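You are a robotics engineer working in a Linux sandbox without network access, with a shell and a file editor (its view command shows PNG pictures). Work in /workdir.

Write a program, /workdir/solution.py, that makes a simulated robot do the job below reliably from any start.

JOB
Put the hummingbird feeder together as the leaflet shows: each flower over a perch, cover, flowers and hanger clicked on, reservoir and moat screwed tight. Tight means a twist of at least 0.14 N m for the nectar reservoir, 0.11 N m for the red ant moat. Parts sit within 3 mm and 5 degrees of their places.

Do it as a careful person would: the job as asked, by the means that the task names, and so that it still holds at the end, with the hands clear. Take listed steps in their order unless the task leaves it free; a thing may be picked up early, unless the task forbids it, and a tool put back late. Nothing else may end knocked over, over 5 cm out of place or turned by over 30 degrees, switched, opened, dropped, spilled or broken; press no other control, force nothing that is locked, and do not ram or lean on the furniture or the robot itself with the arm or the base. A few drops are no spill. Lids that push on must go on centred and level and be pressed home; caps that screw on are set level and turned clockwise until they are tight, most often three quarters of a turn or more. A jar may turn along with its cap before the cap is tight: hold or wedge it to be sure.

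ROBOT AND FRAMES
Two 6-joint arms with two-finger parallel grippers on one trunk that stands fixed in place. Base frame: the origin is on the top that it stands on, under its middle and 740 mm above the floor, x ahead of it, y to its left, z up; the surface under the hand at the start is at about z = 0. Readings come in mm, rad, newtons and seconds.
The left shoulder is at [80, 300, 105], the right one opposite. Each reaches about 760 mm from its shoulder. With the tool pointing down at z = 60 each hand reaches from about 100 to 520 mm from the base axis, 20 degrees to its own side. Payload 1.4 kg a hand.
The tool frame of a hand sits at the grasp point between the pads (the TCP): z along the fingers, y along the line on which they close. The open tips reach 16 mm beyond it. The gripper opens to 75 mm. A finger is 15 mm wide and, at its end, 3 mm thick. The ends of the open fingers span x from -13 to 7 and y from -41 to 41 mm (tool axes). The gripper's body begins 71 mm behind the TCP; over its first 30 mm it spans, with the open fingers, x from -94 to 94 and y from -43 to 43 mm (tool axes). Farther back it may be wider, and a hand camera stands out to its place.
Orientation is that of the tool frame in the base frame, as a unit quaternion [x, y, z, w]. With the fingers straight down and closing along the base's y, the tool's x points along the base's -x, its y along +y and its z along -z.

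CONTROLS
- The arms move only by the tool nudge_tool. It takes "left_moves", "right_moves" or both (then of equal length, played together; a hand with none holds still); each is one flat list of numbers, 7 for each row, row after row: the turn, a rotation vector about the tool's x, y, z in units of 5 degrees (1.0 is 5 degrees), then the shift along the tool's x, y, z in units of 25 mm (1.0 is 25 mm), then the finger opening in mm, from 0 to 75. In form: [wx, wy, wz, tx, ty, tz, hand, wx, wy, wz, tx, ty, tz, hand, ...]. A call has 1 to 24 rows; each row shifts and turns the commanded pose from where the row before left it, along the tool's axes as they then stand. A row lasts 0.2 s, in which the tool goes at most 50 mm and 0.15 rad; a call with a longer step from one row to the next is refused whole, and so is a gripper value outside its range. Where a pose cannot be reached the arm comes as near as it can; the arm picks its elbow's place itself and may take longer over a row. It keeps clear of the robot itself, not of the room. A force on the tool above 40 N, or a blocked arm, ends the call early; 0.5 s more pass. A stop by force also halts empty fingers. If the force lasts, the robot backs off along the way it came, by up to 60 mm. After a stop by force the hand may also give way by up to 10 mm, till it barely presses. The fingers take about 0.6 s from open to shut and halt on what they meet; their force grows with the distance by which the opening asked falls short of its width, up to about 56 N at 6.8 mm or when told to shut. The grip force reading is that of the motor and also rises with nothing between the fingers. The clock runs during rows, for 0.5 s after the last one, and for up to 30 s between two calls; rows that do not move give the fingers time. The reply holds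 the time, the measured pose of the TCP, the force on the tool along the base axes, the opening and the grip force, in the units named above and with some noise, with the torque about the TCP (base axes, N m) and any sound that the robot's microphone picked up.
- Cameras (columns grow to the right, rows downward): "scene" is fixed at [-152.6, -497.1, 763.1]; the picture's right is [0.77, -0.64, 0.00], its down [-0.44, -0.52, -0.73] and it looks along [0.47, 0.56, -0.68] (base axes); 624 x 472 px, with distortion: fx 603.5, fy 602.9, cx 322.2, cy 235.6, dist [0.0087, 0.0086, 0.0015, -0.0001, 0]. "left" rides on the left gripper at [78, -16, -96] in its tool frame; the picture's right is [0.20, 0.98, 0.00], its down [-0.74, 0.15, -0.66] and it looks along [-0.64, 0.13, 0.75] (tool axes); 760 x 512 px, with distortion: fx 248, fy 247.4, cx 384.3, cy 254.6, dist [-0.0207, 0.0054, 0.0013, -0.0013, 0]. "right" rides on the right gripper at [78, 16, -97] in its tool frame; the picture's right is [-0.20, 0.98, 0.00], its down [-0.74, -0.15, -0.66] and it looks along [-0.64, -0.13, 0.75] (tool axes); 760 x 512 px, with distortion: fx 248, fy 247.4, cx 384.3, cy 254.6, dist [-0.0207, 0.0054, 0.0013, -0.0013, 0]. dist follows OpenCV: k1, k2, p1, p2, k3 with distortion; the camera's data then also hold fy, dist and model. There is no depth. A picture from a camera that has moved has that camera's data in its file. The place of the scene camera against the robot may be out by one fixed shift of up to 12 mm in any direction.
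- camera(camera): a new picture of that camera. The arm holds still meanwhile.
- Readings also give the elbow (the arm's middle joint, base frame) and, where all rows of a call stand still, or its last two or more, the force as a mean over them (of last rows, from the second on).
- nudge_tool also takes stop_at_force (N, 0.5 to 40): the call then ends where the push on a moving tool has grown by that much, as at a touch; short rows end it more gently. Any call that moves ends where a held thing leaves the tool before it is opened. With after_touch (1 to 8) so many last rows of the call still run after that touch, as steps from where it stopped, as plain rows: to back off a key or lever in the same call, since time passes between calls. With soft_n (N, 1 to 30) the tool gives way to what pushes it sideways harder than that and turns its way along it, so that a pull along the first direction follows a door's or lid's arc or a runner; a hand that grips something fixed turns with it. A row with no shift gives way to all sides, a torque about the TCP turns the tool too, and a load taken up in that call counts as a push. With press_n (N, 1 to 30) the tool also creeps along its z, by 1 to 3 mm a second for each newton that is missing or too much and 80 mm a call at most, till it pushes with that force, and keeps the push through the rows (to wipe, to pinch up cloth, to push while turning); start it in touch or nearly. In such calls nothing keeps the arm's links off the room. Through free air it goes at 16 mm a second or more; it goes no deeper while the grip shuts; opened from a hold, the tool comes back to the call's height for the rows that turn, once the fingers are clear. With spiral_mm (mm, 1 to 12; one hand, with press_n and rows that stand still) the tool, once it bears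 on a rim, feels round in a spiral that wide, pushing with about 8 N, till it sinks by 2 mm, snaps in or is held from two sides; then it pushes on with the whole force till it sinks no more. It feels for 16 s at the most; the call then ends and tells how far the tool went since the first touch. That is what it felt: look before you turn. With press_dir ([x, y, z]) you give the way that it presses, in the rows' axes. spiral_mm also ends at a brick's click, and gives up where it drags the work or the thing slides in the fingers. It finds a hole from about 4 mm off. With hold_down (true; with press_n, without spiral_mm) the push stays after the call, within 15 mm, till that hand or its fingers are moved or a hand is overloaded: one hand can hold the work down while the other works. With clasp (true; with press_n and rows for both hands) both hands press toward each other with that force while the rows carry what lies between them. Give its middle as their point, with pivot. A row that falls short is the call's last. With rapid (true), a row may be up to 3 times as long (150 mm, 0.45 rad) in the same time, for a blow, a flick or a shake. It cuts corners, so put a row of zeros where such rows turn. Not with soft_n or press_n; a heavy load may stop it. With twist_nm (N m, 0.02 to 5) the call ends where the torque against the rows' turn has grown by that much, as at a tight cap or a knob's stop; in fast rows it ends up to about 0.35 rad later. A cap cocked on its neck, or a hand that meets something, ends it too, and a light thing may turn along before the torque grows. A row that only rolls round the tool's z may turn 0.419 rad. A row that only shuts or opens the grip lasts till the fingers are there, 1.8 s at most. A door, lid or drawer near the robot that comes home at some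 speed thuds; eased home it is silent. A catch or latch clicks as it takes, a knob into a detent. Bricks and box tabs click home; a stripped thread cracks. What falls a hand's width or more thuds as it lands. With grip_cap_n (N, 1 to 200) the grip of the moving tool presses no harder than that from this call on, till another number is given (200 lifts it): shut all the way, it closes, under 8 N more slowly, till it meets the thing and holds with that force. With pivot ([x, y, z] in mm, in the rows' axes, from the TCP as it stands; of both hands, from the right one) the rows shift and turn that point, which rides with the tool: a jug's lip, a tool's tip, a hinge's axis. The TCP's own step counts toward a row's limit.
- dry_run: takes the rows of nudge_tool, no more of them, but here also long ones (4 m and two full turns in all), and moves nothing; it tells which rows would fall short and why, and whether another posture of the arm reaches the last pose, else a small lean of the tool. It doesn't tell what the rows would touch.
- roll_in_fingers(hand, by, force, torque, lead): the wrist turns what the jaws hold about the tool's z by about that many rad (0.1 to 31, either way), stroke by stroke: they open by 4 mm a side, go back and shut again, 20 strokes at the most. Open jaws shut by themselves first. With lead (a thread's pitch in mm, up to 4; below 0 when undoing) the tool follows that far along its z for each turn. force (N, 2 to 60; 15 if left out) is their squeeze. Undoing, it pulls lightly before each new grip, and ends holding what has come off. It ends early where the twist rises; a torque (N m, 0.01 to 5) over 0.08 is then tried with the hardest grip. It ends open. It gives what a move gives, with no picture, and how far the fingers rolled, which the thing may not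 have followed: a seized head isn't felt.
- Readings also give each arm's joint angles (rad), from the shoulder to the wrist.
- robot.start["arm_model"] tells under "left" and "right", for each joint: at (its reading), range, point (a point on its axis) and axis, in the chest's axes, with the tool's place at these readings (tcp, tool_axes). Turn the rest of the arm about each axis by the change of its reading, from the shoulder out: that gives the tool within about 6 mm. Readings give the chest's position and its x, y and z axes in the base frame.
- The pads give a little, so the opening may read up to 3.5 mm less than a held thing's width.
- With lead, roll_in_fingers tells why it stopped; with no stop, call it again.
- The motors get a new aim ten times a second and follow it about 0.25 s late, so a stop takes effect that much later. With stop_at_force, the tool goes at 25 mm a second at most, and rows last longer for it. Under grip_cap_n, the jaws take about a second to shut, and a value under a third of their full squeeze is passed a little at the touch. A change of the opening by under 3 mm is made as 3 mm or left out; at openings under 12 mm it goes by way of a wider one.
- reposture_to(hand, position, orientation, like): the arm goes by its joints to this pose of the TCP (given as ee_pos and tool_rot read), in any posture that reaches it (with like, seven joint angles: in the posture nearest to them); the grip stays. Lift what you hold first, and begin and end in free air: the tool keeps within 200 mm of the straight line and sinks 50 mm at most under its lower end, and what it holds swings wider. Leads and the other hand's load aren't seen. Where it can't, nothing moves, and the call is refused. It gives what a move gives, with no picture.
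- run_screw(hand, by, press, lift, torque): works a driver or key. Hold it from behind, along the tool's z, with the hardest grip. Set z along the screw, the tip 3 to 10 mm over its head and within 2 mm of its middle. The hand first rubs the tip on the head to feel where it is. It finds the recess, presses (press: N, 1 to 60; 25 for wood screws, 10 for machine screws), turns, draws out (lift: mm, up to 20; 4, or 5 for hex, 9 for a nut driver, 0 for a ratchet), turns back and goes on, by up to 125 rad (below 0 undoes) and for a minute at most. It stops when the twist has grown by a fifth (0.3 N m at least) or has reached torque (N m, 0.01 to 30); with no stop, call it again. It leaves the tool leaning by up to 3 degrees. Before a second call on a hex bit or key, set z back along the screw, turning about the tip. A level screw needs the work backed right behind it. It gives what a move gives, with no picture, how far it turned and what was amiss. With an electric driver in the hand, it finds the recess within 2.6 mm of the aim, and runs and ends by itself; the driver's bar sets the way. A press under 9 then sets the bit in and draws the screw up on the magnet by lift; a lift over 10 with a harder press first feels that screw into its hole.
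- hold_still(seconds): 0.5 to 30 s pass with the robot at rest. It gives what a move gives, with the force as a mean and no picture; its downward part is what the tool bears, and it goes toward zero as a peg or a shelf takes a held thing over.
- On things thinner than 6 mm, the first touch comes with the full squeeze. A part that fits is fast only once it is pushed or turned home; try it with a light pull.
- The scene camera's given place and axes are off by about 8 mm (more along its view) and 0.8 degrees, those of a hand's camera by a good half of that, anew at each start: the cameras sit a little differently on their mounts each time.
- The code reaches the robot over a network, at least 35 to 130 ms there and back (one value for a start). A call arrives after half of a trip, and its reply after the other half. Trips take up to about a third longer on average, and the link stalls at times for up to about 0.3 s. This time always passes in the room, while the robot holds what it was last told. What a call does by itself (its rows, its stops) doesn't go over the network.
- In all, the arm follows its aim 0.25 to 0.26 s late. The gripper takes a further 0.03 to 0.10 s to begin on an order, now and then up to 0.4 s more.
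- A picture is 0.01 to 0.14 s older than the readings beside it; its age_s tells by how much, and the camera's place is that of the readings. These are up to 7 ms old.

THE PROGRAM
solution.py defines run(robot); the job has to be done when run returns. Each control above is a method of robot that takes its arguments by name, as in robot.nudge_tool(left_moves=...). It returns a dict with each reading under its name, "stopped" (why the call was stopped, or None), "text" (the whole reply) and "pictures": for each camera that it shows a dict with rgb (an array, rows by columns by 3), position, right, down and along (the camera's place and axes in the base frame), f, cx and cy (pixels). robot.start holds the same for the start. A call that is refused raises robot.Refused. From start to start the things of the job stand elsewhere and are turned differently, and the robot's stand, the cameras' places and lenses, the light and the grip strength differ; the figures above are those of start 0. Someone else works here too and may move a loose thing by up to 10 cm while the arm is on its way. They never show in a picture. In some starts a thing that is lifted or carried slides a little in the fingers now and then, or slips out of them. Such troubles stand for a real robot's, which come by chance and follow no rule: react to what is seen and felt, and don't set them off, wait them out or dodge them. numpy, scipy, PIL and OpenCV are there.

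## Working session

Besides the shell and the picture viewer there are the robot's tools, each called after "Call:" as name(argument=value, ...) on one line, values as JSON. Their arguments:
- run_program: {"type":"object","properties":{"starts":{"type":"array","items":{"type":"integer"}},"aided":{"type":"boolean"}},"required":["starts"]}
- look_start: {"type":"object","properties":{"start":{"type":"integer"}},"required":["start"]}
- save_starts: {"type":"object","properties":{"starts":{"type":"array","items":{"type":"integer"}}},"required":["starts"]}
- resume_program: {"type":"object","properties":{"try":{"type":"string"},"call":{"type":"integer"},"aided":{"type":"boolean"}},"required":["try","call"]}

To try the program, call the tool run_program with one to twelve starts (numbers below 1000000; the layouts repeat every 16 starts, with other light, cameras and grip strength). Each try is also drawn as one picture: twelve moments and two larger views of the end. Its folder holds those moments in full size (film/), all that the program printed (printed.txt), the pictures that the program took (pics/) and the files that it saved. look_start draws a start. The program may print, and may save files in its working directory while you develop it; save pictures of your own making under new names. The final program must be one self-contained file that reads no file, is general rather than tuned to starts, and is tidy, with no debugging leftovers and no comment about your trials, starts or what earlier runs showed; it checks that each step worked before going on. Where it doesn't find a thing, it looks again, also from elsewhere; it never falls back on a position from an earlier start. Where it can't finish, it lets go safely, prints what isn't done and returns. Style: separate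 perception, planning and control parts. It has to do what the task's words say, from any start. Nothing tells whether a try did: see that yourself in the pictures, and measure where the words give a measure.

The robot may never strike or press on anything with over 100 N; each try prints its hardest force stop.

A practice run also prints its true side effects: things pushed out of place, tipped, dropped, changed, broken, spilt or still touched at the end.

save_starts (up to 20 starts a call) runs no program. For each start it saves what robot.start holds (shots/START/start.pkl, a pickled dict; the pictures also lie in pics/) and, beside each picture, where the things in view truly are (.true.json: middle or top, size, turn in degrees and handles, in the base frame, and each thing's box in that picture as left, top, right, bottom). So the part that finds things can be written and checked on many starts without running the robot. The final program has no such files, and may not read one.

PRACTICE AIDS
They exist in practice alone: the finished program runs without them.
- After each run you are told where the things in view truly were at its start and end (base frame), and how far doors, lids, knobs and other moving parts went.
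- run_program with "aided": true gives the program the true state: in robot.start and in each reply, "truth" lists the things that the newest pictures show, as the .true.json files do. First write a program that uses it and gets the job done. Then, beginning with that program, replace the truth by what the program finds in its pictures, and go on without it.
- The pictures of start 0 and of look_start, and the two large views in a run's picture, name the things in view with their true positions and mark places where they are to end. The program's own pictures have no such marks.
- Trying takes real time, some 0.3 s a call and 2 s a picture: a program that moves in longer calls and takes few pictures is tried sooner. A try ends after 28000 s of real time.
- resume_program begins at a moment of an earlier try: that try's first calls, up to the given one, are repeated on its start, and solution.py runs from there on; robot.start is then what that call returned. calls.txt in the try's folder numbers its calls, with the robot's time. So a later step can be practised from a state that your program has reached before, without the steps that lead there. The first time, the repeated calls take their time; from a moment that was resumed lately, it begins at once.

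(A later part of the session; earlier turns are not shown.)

View /workdir/pics/a.png

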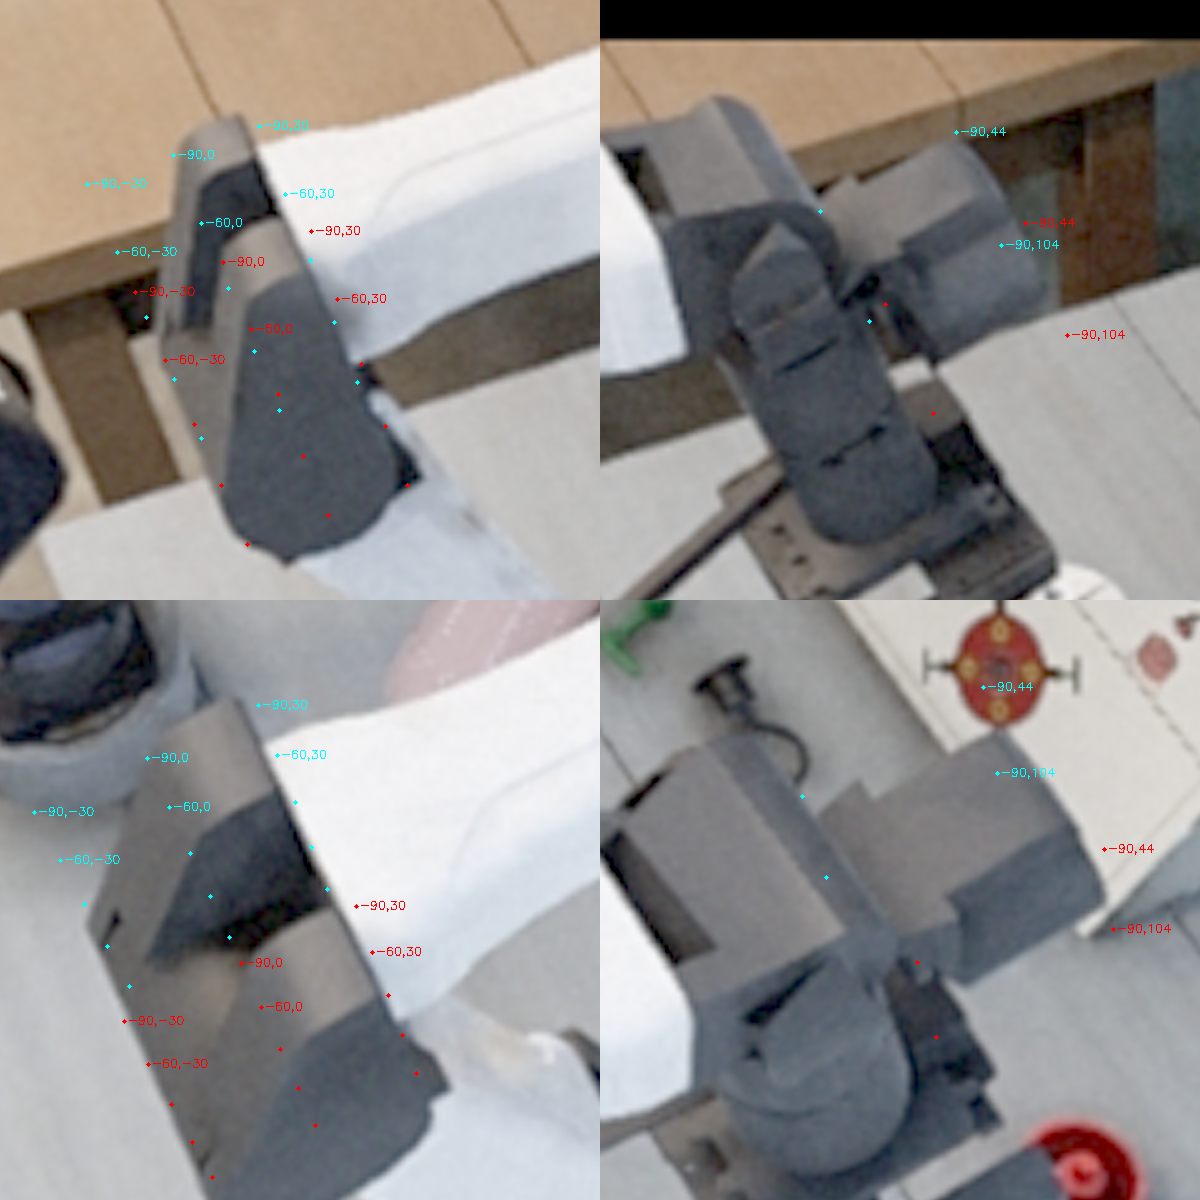

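```bash
cd /workdir; ls; wc -l src/*; cat src/55_world.py
```

```text
build
dev
lay.py
map.py
pics
runs
shots
solution.py
src
start0
    20 src/00_head.py
   205 src/10_geometry.py
   106 src/20_shapes.py
   142 src/30_kinematics.py
   158 src/40_edges.py
   272 src/45_search.py
   225 src/50_filter.py
   463 src/55_world.py
   199 src/60_room.py
   407 src/65_grasps.py
   288 src/70_control.py
   554 src/80_task.py
  3039 total
# ======================================================================================
# Perception: the world as the cameras show it
# ======================================================================================

ON_TABLE = np.array([0.004, 0.004, 0, 0, 0, 0.15])
GLIDE = np.array([0, 0, 0.1, 4, 4, 0])
SLIDE = np.array([0.03, 0.08, 0.03, 3, 0.5, 3])


class Body(Placement):
    """A thing on the table, in a hand, or fitted on the basin."""

    def __init__(self, belief, kind):
        super().__init__(belief, np.eye(4), np.zeros((6, 6)))
        self.kind = kind
        self.confirmed = False       # a hand camera has matched its outline
        self.turn_known = kind is not COVER
        self.seen = False            # its outline matched in the newest picture
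        self.absent = False          # its colour was not where it should have shown in the newest picture
        self.unsettled = False       # let go on the feeder and not yet measured there
        self.fast = False            # clicked on, pushed home or screwed tight
        self.grip = None             # with which it was last taken
        self.attempts = 0            # to put it on, since then
        self.presses = 0             # how often it was pressed since then

    @property
    def middle(self):
        return apply(self.world, self.kind.shape.middle)

    @property
    def root(self):
        return self.parent.root if isinstance(self.parent, Body) and not self.unsettled else self

    def pivot(self, pose=None):
        """The frame about which it would slide: the tool's in a hand, else upright at its middle."""
        if isinstance(self.parent, ArmModel):
            return self.parent.world
        return shift(apply(self.world if pose is None else pose, self.kind.shape.middle))

    def anchor(self, parent, pose, deviations):
        """Puts it afresh at a pose in the world, riding on a parent from now on."""
        self.parent, self.pose = parent, inverse(parent.world) @ pose if parent else pose
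        self.belief.loosen(self.span, spread_about(pose, self.pivot(), deviations), keep=0)

    def constrain(self, pose, deviations):
        """Takes in that it has a certain pose on its parent, which may move the parent as well."""
        def measure():
            rows = np.zeros((6, len(self.belief.cov)))
            rows[:, self.span] = np.diag(1 / deviations)
            return rows, to_twist(inverse(self.pose) @ pose) / deviations
        self.belief.fuse(measure)

    def play(self):
        """Covariance of what may have happened to it unnoticed."""
        if self.unsettled:
            return spread_about(self.world, self.pivot(), [0.05, 0.05, 0.05, 1.5, 1.5, 2])
        return spread_about(self.world, self.pivot(), SLIDE if self.parent else GLIDE)


class Floor:
    """The stretch of table that is known to have no wall on it, and where it is still worth searching."""

    def __init__(self, spheres):
        self.corners = np.zeros((0, 2))
        self.extend(spheres[:, :2], spheres[:, 3])
        places = lattice(np.arange(-60, 800, 40), np.arange(-960, 961, 40), [10])
        self.places = places[within_reach(places, 740)]
        self.interest = np.where(within_reach(self.places, 560), 1, 0.4)

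    def extend(self, centres, radii):
        points = centres[:, None, :2] + np.multiply.outer(np.broadcast_to(radii, len(centres)), circle(8))
        hull = ConvexHull(np.r_[self.corners, points.reshape(-1, 2)])
        self.corners, self.sides = hull.points[hull.vertices], hull.equations

    def beyond(self, points):
        return (points[..., :2] @ self.sides[:, :2].T + self.sides[:, 2]).max(-1)

    def searched(self, view):
        shown = view.unhidden(self.places[None], view.free_depths([]))[0]
        self.interest *= 1 - 0.85 * shown * ramp(-norm(self.places - view.eye), -560, -360)

    def suspect(self, place):
        self.interest += 5 * np.exp(-0.5 * (norm(self.places[:, :2] - place[:2]) / 80) ** 2)


class World:
    """Keeps track of the arms and of all things, picture by picture."""

    def __init__(self, start):
        self.belief, self.bodies, self.random = Belief(), [], np.random.default_rng(0)
        self.arms = {side: ArmModel(self.belief, side, start) for side in SIDES}
        self.floor = Floor(np.vstack([POLE_SPHERES[:2]] + [arm.spheres(fingers=True) for arm in self.arms.values()]))
        self.sizes = {kind: Size(self.belief, kind) for kind in (LEAFLET, *SMALL_THINGS)}
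        self.feeder = None  # the basin, once it stands at the work spot
        self.decoys = []    # things that were sighted but didn't bear a close look
        self.hands = {side: Placement(self.belief, np.eye(4), np.zeros((6, 6)), arm) for side, arm in self.arms.items()}
        pictures = {name: Picture(name, start["pictures"][name]) for name in ("scene", *SIDES)}
        self.cameras = {"scene": Placement(self.belief, pictures["scene"].stated_pose,
                                           variances([0.9 * DEG] * 3, [10, 10, 14]))}
        self.stated_mounts, self.stated_shifts, self.finger_fits = {}, {}, dict.fromkeys(SIDES, 0)
        for side, arm in self.arms.items():
            tool, stated = nominal_base(side) @ forward(arm.motors), pictures[side].stated_pose
            mount = inverse(tool) @ stated
            mount[:3, 3] = CAMERA_PLACE * [1, SIDES[side], 1]
            self.stated_mounts[side], self.stated_shifts[side] = mount, (tool @ mount - stated)[:3, 3]
            self.cameras[side] = Placement(self.belief, mount, variances([0.5 * DEG] * 3, [3, 3.5, 6]), arm)
        for name, picture in pictures.items():
            self.observe(picture)

    def of_kind(self, kind):
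        return [body for body in self.bodies if body.kind is kind]

    def missing(self):
        return [kind for kind in (LEAFLET, *SMALL_THINGS)
                if sum(body.confirmed for body in self.of_kind(kind)) < kind.count]

    def carried_by(self, parent):
        """The things that ride on an arm or on a thing, directly or not."""
        riders = [body for body in self.bodies if body.parent is parent]
        return riders + [rider for body in riders for rider in self.carried_by(body)]

    def is_covered(self):
        """Whether the cover sits on the basin and hides what is in it."""
        return any(isinstance(cover.parent, Body) for cover in self.of_kind(COVER))

    def forget(self, body):
        self.bodies.remove(body)
        if body.confirmed:
            self.floor.suspect(body.middle)

    def dismiss(self, body):
        self.forget(body)
        self.decoys.append(body)

    def reconsider(self, kind):
        """Gives the dismissed sightings of a kind another chance."""
        for body in [body for body in self.decoys if body.kind is kind]:
            self.decoys.remove(body)
            self.floor.suspect(body.middle)

    def jolt_feeder(self):
        """Expects that the feeder may have slid under a hand."""
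        self.belief.loosen(self.feeder.span, self.feeder.play() / 2)

    def uncertainty(self, body, other):
        """Deviation of a body's middle relative to another placement, in its worst direction."""
        rows = (adjoint(shift(-body.kind.shape.middle)) @ body.seen_from(other)[1])[3:]
        return np.sqrt(np.linalg.eigvalsh(rows @ self.belief.cov @ rows.T)[-1])

    def view(self, picture, evidence=None):
        """The view of a picture. Its solids are the bodies, then fingers, palms and base plates."""
        solids = [(body.kind.shape, body.world) for body in self.bodies]
        solids += [(hand_shapes(side, round(max(arm.width, 1), 1))[piece], arm.world)
                   for piece in (0, 1) for side, arm in self.arms.items()]
        solids += [(PLATE, arm.base.world) for arm in self.arms.values()]
        spheres = [POLE_SPHERES] + [arm.spheres() for side, arm in self.arms.items() if side != picture.camera]
        if picture.camera in SIDES:
            spheres.append(self.arms[picture.camera].spheres()[:UPPER_SPHERES])
        view = View(picture, self.cameras[picture.camera].world, solids, np.vstack(spheres) + [0, 0, 0, 3], evidence)
        view.bodies, view.kinds = list(self.bodies), [body.kind for body in self.bodies] + [None] * 6
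        return view

    def observe(self, picture):
        """Takes in a picture: corrects the arm and the things, and looks for what isn't where it was."""
        side = picture.camera
        if side in SIDES:
            stated = shift(self.stated_shifts[side]) @ picture.stated_pose @ inverse(self.stated_mounts[side])
            motors = backward(inverse(nominal_base(side)) @ stated)
            if abs(motors - self.arms[side].motors).max() < 0.05:
                self.arms[side].move_to(motors)
        view = self.view(picture)
        if side in SIDES and self.finger_fits[side] < 4 and self.arms[side].width > 60:
            self.fit_fingers(view)
            view = self.view(picture, view.evidence)
        camera = self.cameras[side].jacobian()[:3]
        if side not in SIDES or np.trace(camera @ self.belief.cov @ camera.T) > (1.6 * DEG) ** 2:
            self.register(view)
            view = self.view(picture, view.evidence)
        doubted = self.follow(view)
        if doubted or self.missing():
            self.discover(self.view(picture, view.evidence), doubted)
        if side in SIDES:
            self.floor.searched(view)
        for body in self.bodies:
            if body.seen and body.confirmed and not body.parent:
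                self.floor.extend(apply(body.world, body.kind.shape.vertices), 0 if body.kind is LEAFLET else 35)

    # Measurements

    def apparent(self, thing, camera):
        """The pose in a camera's frame at which a thing's model looks as the thing does, and its jacobian."""
        pose, jacobian = thing.seen_from(camera)
        if isinstance(thing, Body):
            size, sight = self.sizes[thing.kind], apply(pose, thing.kind.shape.middle)
            jacobian[3:, size.span.start] = -sight @ pose[:3, :3]
            pose = shift(-size.excess * sight) @ pose
        return pose, jacobian

    def outline_measure(self, camera, members, fit):
        def measure():
            poses, jacobians = zip(*[self.apparent(member, camera) for member in members])
            twists = np.concatenate([to_twist(inverse(pose) @ fitted) for pose, fitted in zip(poses, fit.poses)])
            return fit.rows @ np.vstack(jacobians), fit.rows @ twists + fit.offsets
        return measure

    def bearing_measure(self, view, body, sighting, looseness=1.0):
        """The direction in which a body's middle was sighted."""
        camera, middle = self.cameras[view.picture.camera], body.kind.shape.middle
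        sighted = apply(view.from_world, sighting.middle)
        across = np.linalg.svd(sighted[None])[2][1:]
        noise = looseness * (1.5 + 0.06 * body.kind.shape.radius + norm(sighted) / view.picture.focal[0])

        def measure():
            pose, jacobian = body.seen_from(camera)
            rows = across @ pose[:3, :3] @ (adjoint(shift(-middle)) @ jacobian)[3:]
            return rows / noise, -across @ apply(pose, middle) / noise
        return measure

    def fuse(self, measures):
        if measures:
            self.belief.fuse(lambda: map(np.concatenate, zip(*[measure() for measure in measures])))

    def fit_fingers(self, view):
        """The fingers' outline tells how the camera sits on the hand."""
        side = view.picture.camera
        camera, hand, index = self.cameras[side], self.hands[side], len(view.bodies) + list(SIDES).index(side)
        jacobian = hand.seen_from(camera)[1]
        solids = list(view.solids)
        for reach in (14, 8) if not self.finger_fits[side] else (4,):
            fit = fit_outlines(view, solids, view.kinds, [index], 9 * jacobian @ self.belief.cov @ jacobian.T, reach)
            solids[index], solids[index + 2] = (solids[index][0], fit.poses[0]), (solids[index + 2][0], fit.poses[0])
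        if fit.support[0] > SUPPORTED:
            self.finger_fits[side] += 1
            self.fuse([self.outline_measure(camera, [hand], fit)])

    def register(self, view):
        """Finds the camera's place roughly, by pairing sightings with the things known so far."""
        loose = [body for body in view.bodies if not body.parent and not self.carried_by(body)]
        ignored = [view.bodies.index(body) for body in loose if body.kind is not LEAFLET]
        sightings = [sighting for sighting in distinct(find_things(view, {body.kind for body in loose} - {LEAFLET},
                                                                   ignored)) if sighting.score > 0.6][:16]
        if self.of_kind(LEAFLET):
            sightings = [found for found in [find_leaflet(view, ignored)] if found.score > 1.5] + sightings
        options = [(number, body) for number, sighting in enumerate(sightings) for body in loose
                   if (body.kind is sighting.kind or {body.kind, sighting.kind} == {BASIN, COVER})
                   and norm(body.middle - sighting.middle) < 60 + 0.25 * norm(sighting.middle - view.eye)]
        if not options:
            return
        measures = [self.bearing_measure(view, body, sightings[number], 1.5) for number, body in options]
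        rows, misfit = map(np.concatenate, zip(*[measure() for measure in measures]))
        cov = rows @ self.belief.cov @ rows.T + np.eye(len(rows))

        def cost(chosen):
            picked = (2 * np.array(chosen, int)[:, None] + [0, 1]).ravel()
            return surprise(cov[np.ix_(picked, picked)], misfit[picked]) - sum(
                7 if options[k][1].kind is sightings[options[k][0]].kind else 5 for k in chosen)
        beam = [()]
        for number in range(len(sightings)):
            beam += [chosen + (k,) for chosen in beam for k, (other, body) in enumerate(options)
                     if other == number and all(options[taken][1] is not body for taken in chosen)]
            beam = sorted(beam, key=cost)[:25]
        self.fuse([measures[k] for k in beam[0]])

    # Following known things

    def size_in(self, view, thing):
        """A thing's radius in pixels."""
        return thing.kind.shape.radius * view.picture.focal[0] / norm(thing.middle - view.eye)

    def fit_group(self, view, root, members, motion=np.eye(4), play=1, reach=4):
        """Fits a thing and what sits on it, starting from their expected poses moved by a motion."""
        camera = self.cameras[view.picture.camera]
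        jacobian = np.vstack([self.apparent(member, camera)[1] for member in members])
        prior = jacobian @ self.belief.cov @ jacobian.T
        turned_by = np.sqrt(np.trace(prior[3:6, 3:6])) * view.picture.focal[0] / norm(root.middle - view.eye)
        prior = 4 * prior + play * jacobian[:, root.span] @ root.play() @ jacobian[:, root.span].T
        solids = [(shape, view.from_world @ motion @ view.camera @ pose if body and body.root is root else pose)
                  for (shape, pose), body in zip(view.solids, view.bodies + [None] * 6)]
        reach = min(max(round(2 * turned_by), reach), np.clip(self.size_in(view, root) // 2, 4, 12))
        return fit_outlines(view, solids, view.kinds, [view.bodies.index(member) for member in members], prior, reach)

    def refit_group(self, view, root, members):
        """Fits a thing near its expected pose. The farther it is taken to have moved, the better it has to fit."""
        fit = self.fit_group(view, root, members, play=not isinstance(root.parent, ArmModel))
        for reach in (4, 9) if isinstance(root.parent, ArmModel) else (9,):
            if fit.overall < 0.85:
                wider = self.fit_group(view, root, members, reach=reach)
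                fit = wider if wider.overall > max(fit.overall + 0.08, CONVINCING) else fit
        return fit

    def search_group(self, view, root, members):
        """Looks farther round for a thing in a hand or for the feeder. Returns a motion and a fit."""
        held = isinstance(root.parent, ArmModel)
        free_depths = view.free_depths([index for index, body in enumerate(view.bodies) if body.root is root])
        spreads = [3 * SLIDE, 8 * SLIDE] if held else [np.array([0.1, 0.1, 0.2, 4, 4, 7])] if root.unsettled else [
            3 * GLIDE, 14 * GLIDE]
        for spread in spreads:
            motion = colour_search(view, [(member.kind, member.world) for member in members], root.pivot(), spread,
                                   free_depths, self.random)
            fit = self.fit_group(view, root, members, motion)
            if fit.overall > CONVINCING:
                return motion, fit
        return None, None

    def follow(self, view):
        """Measures the things that should show. Returns those that don't seem to be in their places."""
        camera, near = self.cameras[view.picture.camera], view.picture.camera in SIDES
        groups, doubted = {}, []
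        for index, body in enumerate(view.bodies):
            body.seen = False
            if body.kind is BAFFLE and self.is_covered():
                continue
            pixels, share = view.presence(index, body.kind)
            size = self.size_in(view, body)
            body.absent = pixels > max(60, 0.4 * size ** 2) and share < 0.3 and body.kind is not LEAFLET
            if near and size > 9 and pixels > max(80, 0.25 * size ** 2):
                groups.setdefault(body.root, []).append(body)
            elif body.absent and not body.parent:
                doubted.append(body)
        measures = {}
        for root, members in groups.items():
            fit = self.refit_group(view, root, members)
            if fit.overall < CONVINCING or any(member.absent for member in members):
                if root.parent or self.carried_by(root):
                    motion, found = self.search_group(view, root, members)
                    if found and found.overall > fit.overall + 0.1:
                        fit = found
                        root.pose = root.pose @ inverse(root.world) @ motion @ root.world
                        self.belief.loosen(root.span, 4 * root.play())
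                elif root.kind is not LEAFLET:
                    doubted.append(root)
                    continue
            for member, support in zip(members, fit.support):
                member.seen = support > SUPPORTED
                member.absent &= not member.seen
            if fit.rows.any():
                measures[root] = self.outline_measure(camera, members, fit)
        if measures:
            self.explain(measures, self.arms[view.picture.camera])
            self.fuse(list(measures.values()))
        for body in view.bodies:
            if body.seen and not body.confirmed:
                doubted.append(body)
            if body.seen and body.kind is COVER and not self.carried_by(body):
                self.index_cover(view, body)
        return doubted

    def explain(self, measures, arm):
        """Loosens the things that must have moved, or the arm if it must have given way."""
        rows, misfit = map(np.concatenate, zip(*[measure() for measure in measures.values()]))
        cov = rows @ self.belief.cov @ rows.T + np.eye(len(rows))
        causes = [(root.span, root.play()) for root in measures] + [(arm.slop_span, variances(6 * arm.SLOP))]
        while causes:
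            widened = [cov + rows[:, span] @ play @ rows[:, span].T for span, play in causes]
            best = np.argmin([surprise(option, misfit) for option in widened])
            if surprise(widened[best], misfit) + 3 > surprise(cov, misfit):
                break
            cov = widened[best]
            self.belief.loosen(*causes.pop(best))

    def index_cover(self, view, cover):
        """The cover's outline is round; its spigots tell how it is turned."""
        turn = cover_turn(self.view(view.picture, view.evidence), cover.world)
        if turn is not None and (not cover.turn_known or abs(turn) > 2.5 * DEG):
            cover.pose, cover.turn_known = cover.pose @ spin(turn), True
            self.belief.loosen(cover.span, variances([0, 0, 3 * DEG, 0, 0, 0]))
            fit = self.fit_group(self.view(view.picture, view.evidence), cover.root, [cover], play=0)
            self.fuse([self.outline_measure(self.cameras[view.picture.camera], [cover], fit)])

    # Finding things anew

    def check_sighting(self, view, sighting, ignored):
        """Fits a sighted thing to the edges."""
        kept = [index for index in range(len(view.solids)) if index not in ignored]
        solids = [view.solids[index] for index in kept] + [(sighting.kind.shape, view.from_world @ sighting.pose)]
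        camera = adjoint(inverse(solids[-1][1])) @ self.cameras[view.picture.camera].jacobian()
        prior = camera @ self.belief.cov @ camera.T + spread_about(sighting.pose, shift(sighting.middle),
                                                                   GLIDE + 3 * ON_TABLE)
        return fit_outlines(view, solids, [view.kinds[index] for index in kept] + [sighting.kind], [len(kept)], prior,
                            np.clip(self.size_in(view, sighting) // 5, 3, 10))

    def nudge_sighting(self, view, sighting, ignored):
        """Shadows bias a sighting, so poses round it may fit the edges better."""
        for spread in np.tile([0.2, 1, 1], 4):
            if not 0.25 < sighting.fit.support[0] < 0.8:
                break
            fitted = view.camera @ sighting.fit.poses[0]
            turn, x, y = self.random.normal(size=3) * spread * [0.15, 4, 4]
            middle = apply(fitted, sighting.kind.shape.middle)[:2] + [x, y]
            pose = (shift(middle) @ spin(turn + heading(fitted @ inverse(sighting.pose))) @ shift(-sighting.middle[:2])
                    @ sighting.pose)
            fit = self.check_sighting(view, replace(sighting, pose=pose), ignored)
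            if fit.support[0] > sighting.fit.support[0]:
                sighting.pose, sighting.fit = pose, fit

    def discover(self, view, doubted):
        """Looks for missing and doubted things among the colours that nothing known accounts for."""
        camera, near = self.cameras[view.picture.camera], view.picture.camera in SIDES
        open_cases = [body for body in view.bodies if (body in doubted or not body.confirmed)
                      and body.kind is not LEAFLET and not self.carried_by(body)]
        ignored = [view.bodies.index(body) for body in open_cases]
        if not self.of_kind(LEAFLET):
            sighting = find_leaflet(view, ignored)
            if sighting.score > 1.8:
                self.bodies.append(Body(self.belief, LEAFLET))
                self.bodies[-1].anchor(None, sighting.pose, ON_TABLE + [0, 0, 0.06, 80, 80, 0])
                self.fuse([self.bearing_measure(view, self.bodies[-1], sighting, 0.5)])
                view = self.view(view.picture, view.evidence)
        for leaflet in self.of_kind(LEAFLET):
            leaflet.confirmed |= leaflet.seen
        settled = [body for body in view.bodies if body not in open_cases]
        kinds = {body.kind for body in doubted} | set(self.missing())
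        kinds |= {BASIN, COVER} if kinds & {BASIN, COVER} else set()
        sightings = [sighting for sighting in find_things(view, kinds - {LEAFLET}, ignored) if sighting.score > 0.55
                     and not any(same_place(sighting, body) for body in settled if not body.parent and body.seen)][:32]
        large = [sighting for sighting in sightings if self.size_in(view, sighting) > (9 if near else 16)]
        for sighting in large:
            sighting.fit = self.check_sighting(view, sighting, ignored)
        for sighting in sorted(large, key=lambda sighting: -sighting.rating)[:3 * near]:
            self.nudge_sighting(view, sighting, ignored)
        for sighting in large:
            sighting.score = sighting.rating
        for sighting in distinct(sorted(sightings, key=lambda sighting: -sighting.score)):
            sure = (near and sighting.fit is not None and sighting.fit.support[0] > 0.72 and sighting.score > 0.7
                    and norm(sighting.middle - view.eye) < (480 if sighting.kind is HANGER else 700))
            decoy = any(body.kind is sighting.kind and norm(body.middle - sighting.middle) < 40 for body in self.decoys)
            if sighting.score < (0.8 if decoy else 0.66) or decoy and not sure:
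                continue
            body = self.identify(sighting, open_cases, doubted, sure)
            if body is None:
                continue
            if body in open_cases:
                open_cases.remove(body)
            if body.seen and norm(body.middle - sighting.middle) < 6 and not body.confirmed:
                body.confirmed = sure
            elif sure:
                body.anchor(None, sighting.pose, ON_TABLE + [0, 0, 0.3, 60, 60, 0])
                body.confirmed, body.seen, body.absent, body.turn_known = True, True, False, body.kind is not COVER
                self.fuse([self.outline_measure(camera, [body], sighting.fit)])
            elif body.absent or norm(body.middle - sighting.middle) > 8 + 2 * self.uncertainty(body, camera):
                body.anchor(None, sighting.pose, ON_TABLE + [0, 0, 0.2, 80, 80, 0])
                body.confirmed, body.absent, body.turn_known = False, False, body.kind is not COVER
                self.fuse([self.bearing_measure(view, body, sighting)])
        for body in open_cases:
            complete = body.kind not in self.missing()
            displaced = any(other.seen and not other.parent and same_place(body, other) for other in self.bodies
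                            if other not in open_cases)
            if body.absent or (not body.confirmed and (complete or displaced)):
                self.forget(body)

    def identify(self, sighting, open_cases, doubted, sure):
        """The known thing that a sighting most likely is, or a new one if one of its kind is missing."""
        def distance(body):
            return norm(body.middle - sighting.middle)
        rivals = sorted((body for body in open_cases if body.kind is sighting.kind), key=distance)
        for body in rivals:
            if distance(body) < (140 if body in doubted and body.confirmed and (sure or body.absent) else 35):
                return body
        if sighting.kind not in self.missing() or len(rivals) > sighting.kind.count + 1 and not sure:
            return None
        self.bodies.append(Body(self.belief, sighting.kind))
        self.bodies[-1].absent = True
        return self.bodies[-1]
```

```bash
cd /workdir; cat src/30_kinematics.py; cat src/00_head.py; cat src/10_geometry.py
```

```text
# ======================================================================================
# Models: the arms
# ======================================================================================

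SIDES = {"left": 1, "right": -1}
JOINT_AXES = (Z, Y, Y, Y, X, Z)
ELBOW = 2
JOINT_PLACES = np.array([[0, 0, 105], [20, 0, 0], [0, 0, 264], [-60, 0, 245], [0, 0, 74], [0, 0, 0]], float)
TOOL_PLACE = np.array([44, 0, 166.3])
JOINT_LOW = np.array([-2.58, -1.535, 0.035, -1.535, -1.535, -2.059])
STRAIGHTEST = 35 * DEG  # with the elbow any straighter, the arm no longer follows its aim well
JOINT_HIGH = np.array([2.58, 2.059, 3.054, 1.535, 1.535, 2.059])
LINK_WEIGHTS = 9.81 * np.array([0, 1.47, 0.98, 0.47, 0.4, 0.6])
LINK_CENTRES = np.array([[0, 0, 0], [0, 0, 132], [-30, 0, 122], [0, 0, 37], [0, 0, 15], [0, 0, 70]], float)


def nominal_base(side):
    return shift([60, 300 * SIDES[side], 0])


def link_frames(q):
    """Frames of the six links and of the tool, relative to the arm's base: (..., 7, 4, 4)."""
    frames, frame = [], np.eye(4)
    for joint, axis in enumerate(JOINT_AXES):
        frame = frame @ shift(JOINT_PLACES[joint]) @ spin(q[..., joint], axis)
        frames.append(frame)
    return np.stack(frames + [frame @ shift(TOOL_PLACE)], -3)


def forward(q):
    return link_frames(q)[..., 6, :, :]


def backward(tool):
    """Joint angles for tool pose(s) relative to the arm's base; NaN where out of reach."""
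    x, y, z = np.moveaxis(apply(tool, -TOOL_PLACE) - JOINT_PLACES[0], -1, 0)
    pan = np.arctan2(y, x)
    hand = spin(-pan) @ tool
    tilt = (np.arctan2(hand[..., 0, 2], hand[..., 2, 2]) + 1) % (2 * np.pi) - 1
    out = np.hypot(x, y) - JOINT_PLACES[1, X] - JOINT_PLACES[4, Z] * np.sin(tilt)
    z = z - JOINT_PLACES[4, Z] * np.cos(tilt)
    upper, fore = norm(JOINT_PLACES[2:4])
    cosine = (out ** 2 + z ** 2 - upper ** 2 - fore ** 2) / (2 * upper * fore)
    bend = np.arccos(np.where(abs(cosine) < 0.985, cosine, np.nan))
    shoulder = np.arctan2(out, z) - np.arctan2(fore * np.sin(bend), upper + fore * cosine)
    elbow = bend + np.arctan2(-JOINT_PLACES[3, X], JOINT_PLACES[3, Z])
    return np.stack([pan, shoulder, elbow, tilt - shoulder - elbow, -np.arcsin(np.clip(hand[..., 1, 2], -1, 1)),
                     np.arctan2(hand[..., 1, 0], hand[..., 1, 1])], -1)


def joint_twists(frames):
    """Twist of each joint (6 x 6, one column a joint) in the frame that the frames are given in."""
    axes = frames[np.arange(6), :3, JOINT_AXES]
    return np.c_[axes, np.cross(frames[:6, :3, 3], axes)].T


def joint_torques(frames, point, force):
    """Torques that a force at a point puts on the joints."""
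    return joint_twists(frames).T @ np.r_[np.cross(point, force), force] / 1000


def gravity_torques(q):
    frames = link_frames(q)
    centres = np.einsum("lij,lj->li", frames[:6, :3, :3], LINK_CENTRES) + frames[:6, :3, 3]
    wrenches = np.c_[np.cross(UP, centres), np.tile(-UP, (6, 1))] * LINK_WEIGHTS[:, None]
    return np.triu(joint_twists(frames).T @ wrenches.T).sum(1) / 1000


def read_joints(side, reply):
    """Motor angles from a reply, sharpened with the finer reading of the tool's position."""
    angles, sign = reply[side + "_joint angles"], -SIDES[side]
    q = np.array([sign * angles[0], angles[1], angles[3], angles[4], sign * (angles[5] - np.pi / 2), sign * angles[6]])
    frames = nominal_base(side) @ link_frames(q)
    tip, twists = frames[6, :3, 3], joint_twists(frames)
    lever = twists[3:] + np.cross(twists[:3].T, tip).T
    return q + lever.T @ np.linalg.solve(lever @ lever.T + 1e5 * np.eye(3), reply[side + "_ee_pos"] - tip)


CAMERA_PLACE = np.array([78.2, -16.4, -96.4])
# Cross-sections of a finger from its root to its tip: z and x of its front and of its back,
# then how far its inner front, outer front and outer back edges lie outside the pad.
FINGER_TIP = [(-12.1, 7, -13.7, -26.9, 0, 7.2, 6.7), (7.2, 7, 6.5, -12.8, 0, 3.8, 3.2), (15, 7, 16, -3.3, 0, 2.3, 2.3)]
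FINGER_ROOTS = {
    -1: [(-62.3, -40, -63.2, -94, 4, 23.7, 24), (-61.9, 7, -58.2, -75, 4.8, 24.4, 24),
         (-54.2, 7, -54.3, -45, 2.6, 24.5, 22)],
    1: [(-73, 7, -70, -75, 4, 25, 24), (-65, 7, -58, -75, 4, 22.8, 24), (-48.3, 7, -53.3, -55.8, 2.6, 22.6, 22)]}


def mirror(sign):
    """The right hand is the left one mirrored along the tool's y."""
    return np.diag([1.0, sign, 1, 1])


@lru_cache(maxsize=64)
def hand_shapes(side, width):
    """The fingers and the gripper's body in the tool frame."""
    pad = width / 2
    fingers = [placed(mirror(sign * SIDES[side]), loft([
        [(xb, pad, zb), (xf, pad + inner, zf), (xf, pad + outer, zf), (xb, pad + back, zb)]
        for zf, xf, zb, xb, inner, outer, back in root + FINGER_TIP])) for sign, root in FINGER_ROOTS.items()]
    body = [box((-94, -5), (-46, 46), (-100, -71)), box((-25, 9), (pad - 34, pad + 27), (-85, -65))]
    return Shape(fingers), Shape([placed(mirror(SIDES[side]), piece) for piece in body])


def beads(start, end, count, radius):
    """A row of spheres, each as x, y, z and radius."""
    return np.c_[np.linspace(start, end, count), np.full(count, radius)]


LINK_SPHERES = {
    0: np.vstack([beads((0, 0, -70), (0, 0, -35), 2, 42), beads((20, -12, 0), (20, 12, 0), 2, 42)]),
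    1: np.vstack([beads((0, 0, 45), (0, 0, 220), 6, 36), beads((0, -14, 264), (0, 14, 264), 2, 44)]),
    2: np.vstack([beads((-30, 0, 20), (-60, 0, 55), 2, 46), beads((-60, 0, 95), (-60, 0, 215), 5, 35),
                  beads((-60, -12, 245), (-60, 12, 245), 2, 38)]),
    3: np.vstack([beads((-10, 0, 38), (0, 0, 74), 2, 38), beads((-58, 0, 74), (-30, 0, 74), 2, 39)]),
    5: beads((0, 0, 25), (0, 0, 55), 2, 35)}
POLE_SPHERES = np.vstack([beads((0, 0, 18), (0, 0, 18), 1, 50), beads((0, 0, 60), (0, 0, 60), 1, 36),
                          beads((-13, 0, 95), (-165, 0, 547), 14, 26), beads((-160, 0, 590), (-115, 0, 650), 2, 60)])
BASE_SPHERES = len(LINK_SPHERES[0])
UPPER_SPHERES = BASE_SPHERES + len(LINK_SPHERES[1])
FINGER_SPHERES = 66
PLATE = Shape([box((-36, 36), (-100, 100), (0, 4))])


@lru_cache(maxsize=256)
def hand_spheres(side, width):
    """Spheres that cover the hand in the tool frame: the fingers first, from their tips back."""
    finger = np.vstack([beads((-1, 1.3, 13.5), (4.5, 1.3, 13.5), 3, 2.4), beads((-8, 1.8, 7), (4.2, 1.8, 7), 4, 2.8),
                        beads((-14, 2.4, 0), (3.6, 2.4, 0), 5, 3.4), beads((-19, 3.2, -7.5), (3, 3.2, -7.5), 5, 4.2),
                        beads((-24, 4.6, -16), (2, 4.6, -16), 4, 5.8), beads((-30, 7.2, -27), (0, 7.2, -27), 4, 8),
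                        beads((-38, 10.5, -40), (-2, 10.5, -40), 3, 11), beads((-82, 13, -59), (-4, 13, -57), 5, 14)])
    finger[:, Y] += width / 2
    body = np.vstack([np.c_[lattice(np.linspace(-76, -12, 3), np.linspace(-28, 28, 3), [-86]), np.full(9, 21)],
                      beads((12, -8, -104), (58, -14, -104), 4, 9), beads((81, -16, -101), (81, -16, -101), 1, 16.5)])
    fingers = np.stack([finger, finger * [1, -1, 1, 1]], 1).reshape(-1, 4)
    return np.vstack([fingers, body * [1, SIDES[side], 1, 1]])


def link_spheres(frames):
    """Centres (..., n, 3) and radii of the spheres that cover the links."""
    centres = [apply(frames[..., link, :, :], spheres[:, :3]) for link, spheres in LINK_SPHERES.items()]
    return np.concatenate(centres, -2), np.concatenate([spheres[:, 3] for spheres in LINK_SPHERES.values()])
"""Assemble the hummingbird feeder with two arms.

Parts of the program, in this order:
  models      geometry, the shapes of the parts, the kinematics of the arms
  perception  colour search, edge fitting, and a filter that keeps parts and arms calibrated
  planning    collision checks, grasps and regrasps, paths, viewpoints, the work spot
  control     joint-space motion, gripping, lowering, pressing, turning
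  task        the steps of the leaflet, each with its check and its recovery

Lengths are in mm, forces in N, torques in N m, angles in rad unless a name says degrees.
"""
from dataclasses import dataclass, replace
from functools import cached_property, lru_cache, partial

import cv2
import numpy as np
from scipy.sparse.csgraph import dijkstra
from scipy.spatial import ConvexHull, cKDTree
from scipy.spatial.distance import cdist
from scipy.spatial.transform import Rotation
# ======================================================================================
# Models: geometry
# ======================================================================================

DEG = np.pi / 180
X, Y, Z = 0, 1, 2
UP = np.array([0.0, 0.0, 1.0])


def norm(v):
    return np.linalg.norm(v, axis=-1)


def wrap(angle, period=2 * np.pi):
    return (angle + period / 2) % period - period / 2


def shift(offset):
    """Translation(s) as 4x4 pose(s)."""
    offset = np.asarray(offset, float)
    pose = np.tile(np.eye(4), offset.shape[:-1] + (1, 1))
    pose[..., :offset.shape[-1], 3] = offset
    return pose


def spin(angle, axis=Z):
    """Rotation(s) about a coordinate axis as 4x4 pose(s)."""
    pose = np.tile(np.eye(4), np.shape(angle) + (1, 1))
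    i, j = (axis + 1) % 3, (axis + 2) % 3
    pose[..., i, i] = pose[..., j, j] = np.cos(angle)
    pose[..., j, i] = np.sin(angle)
    pose[..., i, j] = -pose[..., j, i]
    return pose


def raised(pose, height):
    return shift(np.multiply.outer(height, UP)) @ pose


def turned(pose, angle, centre):
    """The pose turned about the vertical through a point."""
    return shift(centre) @ spin(angle) @ shift(-centre) @ pose


def inverse(pose):
    result = np.zeros_like(pose)
    result[..., :3, :3] = np.swapaxes(pose[..., :3, :3], -1, -2)
    result[..., :3, 3] = -(result[..., :3, :3] @ pose[..., :3, 3:])[..., 0]
    result[..., 3, 3] = 1
    return result


def apply(pose, points):
    """Points (n, 3) or one point carried by one pose or by a stack of poses."""
    points = np.asarray(points, float)
    moved = points @ np.swapaxes(pose[..., :3, :3], -1, -2)
    return moved + (pose[..., None, :3, 3] if points.ndim > 1 else pose[..., :3, 3])


def from_twist(twist):
    """Pose of a twist: rotation vector, then translation."""
    pose = shift(twist[3:])
    pose[:3, :3] = cv2.Rodrigues(np.array(twist[:3], float))[0]
    return pose


def to_twist(pose):
    return np.r_[Rotation.from_matrix(pose[:3, :3]).as_rotvec(), pose[:3, 3]]


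def adjoint(pose):
    """Matrix that carries a twist from the pose's own frame into the outer one."""
    rotation, result = pose[:3, :3], np.zeros((6, 6))
    result[:3, :3] = result[3:, 3:] = rotation
    result[3:, :3] = np.cross(pose[:3, 3], rotation.T).T
    return result


def between(start, end, share):
    return start @ from_twist(to_twist(inverse(start) @ end) * share)


def alike(a, b, distance, angle):
    """Whether two poses differ by less than a distance and an angle."""
    twist = to_twist(inverse(a) @ b)
    return norm(twist[3:]) < distance and norm(twist[:3]) < angle


def heading(rotation):
    """Angle of the turn about the vertical that comes nearest to a rotation."""
    return np.arctan2(rotation[..., 1, 0] - rotation[..., 0, 1], rotation[..., 0, 0] + rotation[..., 1, 1])


def angle_between(a, b):
    return np.arccos(np.clip((a * b).sum(-1) / (norm(a) * norm(b)), -1, 1))


def tool_down(yaw, pitch):
    """Tool orientation: fingers down, swung forward by pitch, facing along yaw."""
    return spin(yaw) @ spin(np.pi - np.asarray(pitch), Y)


def lattice(*axes):
    """All combinations of the values on the axes, one per row."""
    return np.stack(np.meshgrid(*axes, indexing="ij"), -1).reshape(-1, len(axes)).astype(float)


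def circle(count, radius=1.0):
    angles = np.arange(count) * 2 * np.pi / count
    return np.c_[np.cos(angles), np.sin(angles)] * np.reshape(radius, (-1, 1))


def loft(rings):
    """Closed surface (vertices, triangles) over rings that run counter-clockwise."""
    rings = np.asarray(rings, float)
    count, size = rings.shape[:2]
    vertices = np.vstack([rings.reshape(-1, 3), rings[0].mean(0), rings[-1].mean(0)])
    i = np.arange(size)
    j, last = (i + 1) % size, (count - 1) * size
    faces = [np.c_[np.full(size, count * size), j, i], np.c_[np.full(size, count * size + 1), last + i, last + j]]
    for low in range(0, last, size):
        faces += [np.c_[i, j, size + j] + low, np.c_[i, size + j, size + i] + low]
    return vertices, np.vstack(faces)


def level(outline, z):
    return np.c_[outline, np.full(len(outline), z)]


def lathe(profile, sides):
    """Body of revolution about z from (radius, z) pairs."""
    return loft([level(circle(sides, radius * (1 + (np.pi / sides) ** 2 / 3)), z) for radius, z in profile])


def box(xs, ys, zs):
    outline = [(xs[0], ys[0]), (xs[1], ys[0]), (xs[1], ys[1]), (xs[0], ys[1])]
    return loft([level(outline, z) for z in zs])


def wire(path, radius, sides=12):
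    """Round wire along a path of (x, z) points."""
    path = np.insert(np.array(path, float), Y, 0, axis=1)
    tangents, across = np.gradient(path, axis=0), np.array([0, 1.0, 0])
    normals = np.cross(across, tangents / norm(tangents)[:, None])
    return loft([point + circle(sides, radius) @ [normal, across] for point, normal in zip(path, normals)])


def placed(pose, piece):
    vertices, faces = piece
    return apply(pose, vertices), faces if np.linalg.det(pose) > 0 else faces[:, ::-1]


class Shape:
    """Triangle mesh made of closed pieces, for drawing outlines and measuring distances."""

    def __init__(self, pieces, grain=1.5):
        starts = np.cumsum([0] + [len(vertices) for vertices, _ in pieces])
        self.vertices = np.vstack([vertices for vertices, _ in pieces])
        self.faces = np.vstack([faces + start for (_, faces), start in zip(pieces, starts)])
        a, b, c = self.vertices[self.faces].transpose(1, 0, 2)
        self.normals = np.cross(b - a, c - a)
        self.normals /= norm(self.normals)[:, None] + 1e-12
        self.offsets = (self.normals * a).sum(1)
        halves = np.vstack([self.faces[:, pair] for pair in ([0, 1], [1, 2], [2, 0])])
        order = np.lexsort((halves[:, 0] > halves[:, 1], halves.max(1), halves.min(1)))
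        sides = (order % len(self.faces)).reshape(-1, 2)
        bend = (self.normals[sides[:, 0]] * self.normals[sides[:, 1]]).sum(1)
        bent = bend < 0.99999
        self.edges, self.edge_faces, self.creases = halves[order][::2][bent], sides[bent], bend[bent] < 0.72
        self.low, self.high = self.vertices.min(0), self.vertices.max(0)
        self.middle = (self.low + self.high) / 2
        self.radius = norm(self.vertices - self.middle).max()
        self.grain = grain

    def facing(self, eye):
        return self.normals @ eye > self.offsets

    @lru_cache(maxsize=None)
    def samples(self, spacing):
        """Points all over the surface, about one for each cube of that size."""
        corners = self.vertices[self.faces]
        counts = np.ceil(norm(corners - np.roll(corners, 1, 1)).max(1) * 1.5 / spacing).astype(int)
        points = [self.vertices]
        for count in np.unique(counts):
            grid = lattice(np.arange(count + 1), np.arange(count + 1))
            weights = np.c_[grid, count - grid.sum(1)][grid.sum(1) <= count] / count
            points.append((weights @ corners[counts == count]).reshape(-1, 3))
        points = np.vstack(points)
        cells = np.floor((points - self.low) / spacing) @ [1, 1 << 12, 1 << 24]
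        return points[np.unique(cells, return_index=True)[1]]

    @cached_property
    def tree(self):
        return cKDTree(self.samples(self.grain), compact_nodes=False, balanced_tree=False)

    def gaps(self, points, radii, limit):
        """Distances of spheres (in the shape's frame) from the surface, up to a limit."""
        radii = np.broadcast_to(radii, points.shape[:-1])
        result = np.full(radii.shape, float(limit))
        near = norm(points - np.clip(points, self.low, self.high)) < radii + limit
        for chosen in (near & (radii <= 8), near & (radii > 8)):
            if chosen.any():
                found = self.tree.query(points[chosen], eps=0.05, distance_upper_bound=radii[chosen].max() + limit)[0]
                result[chosen] = np.minimum(found - radii[chosen], limit)
        return result
```

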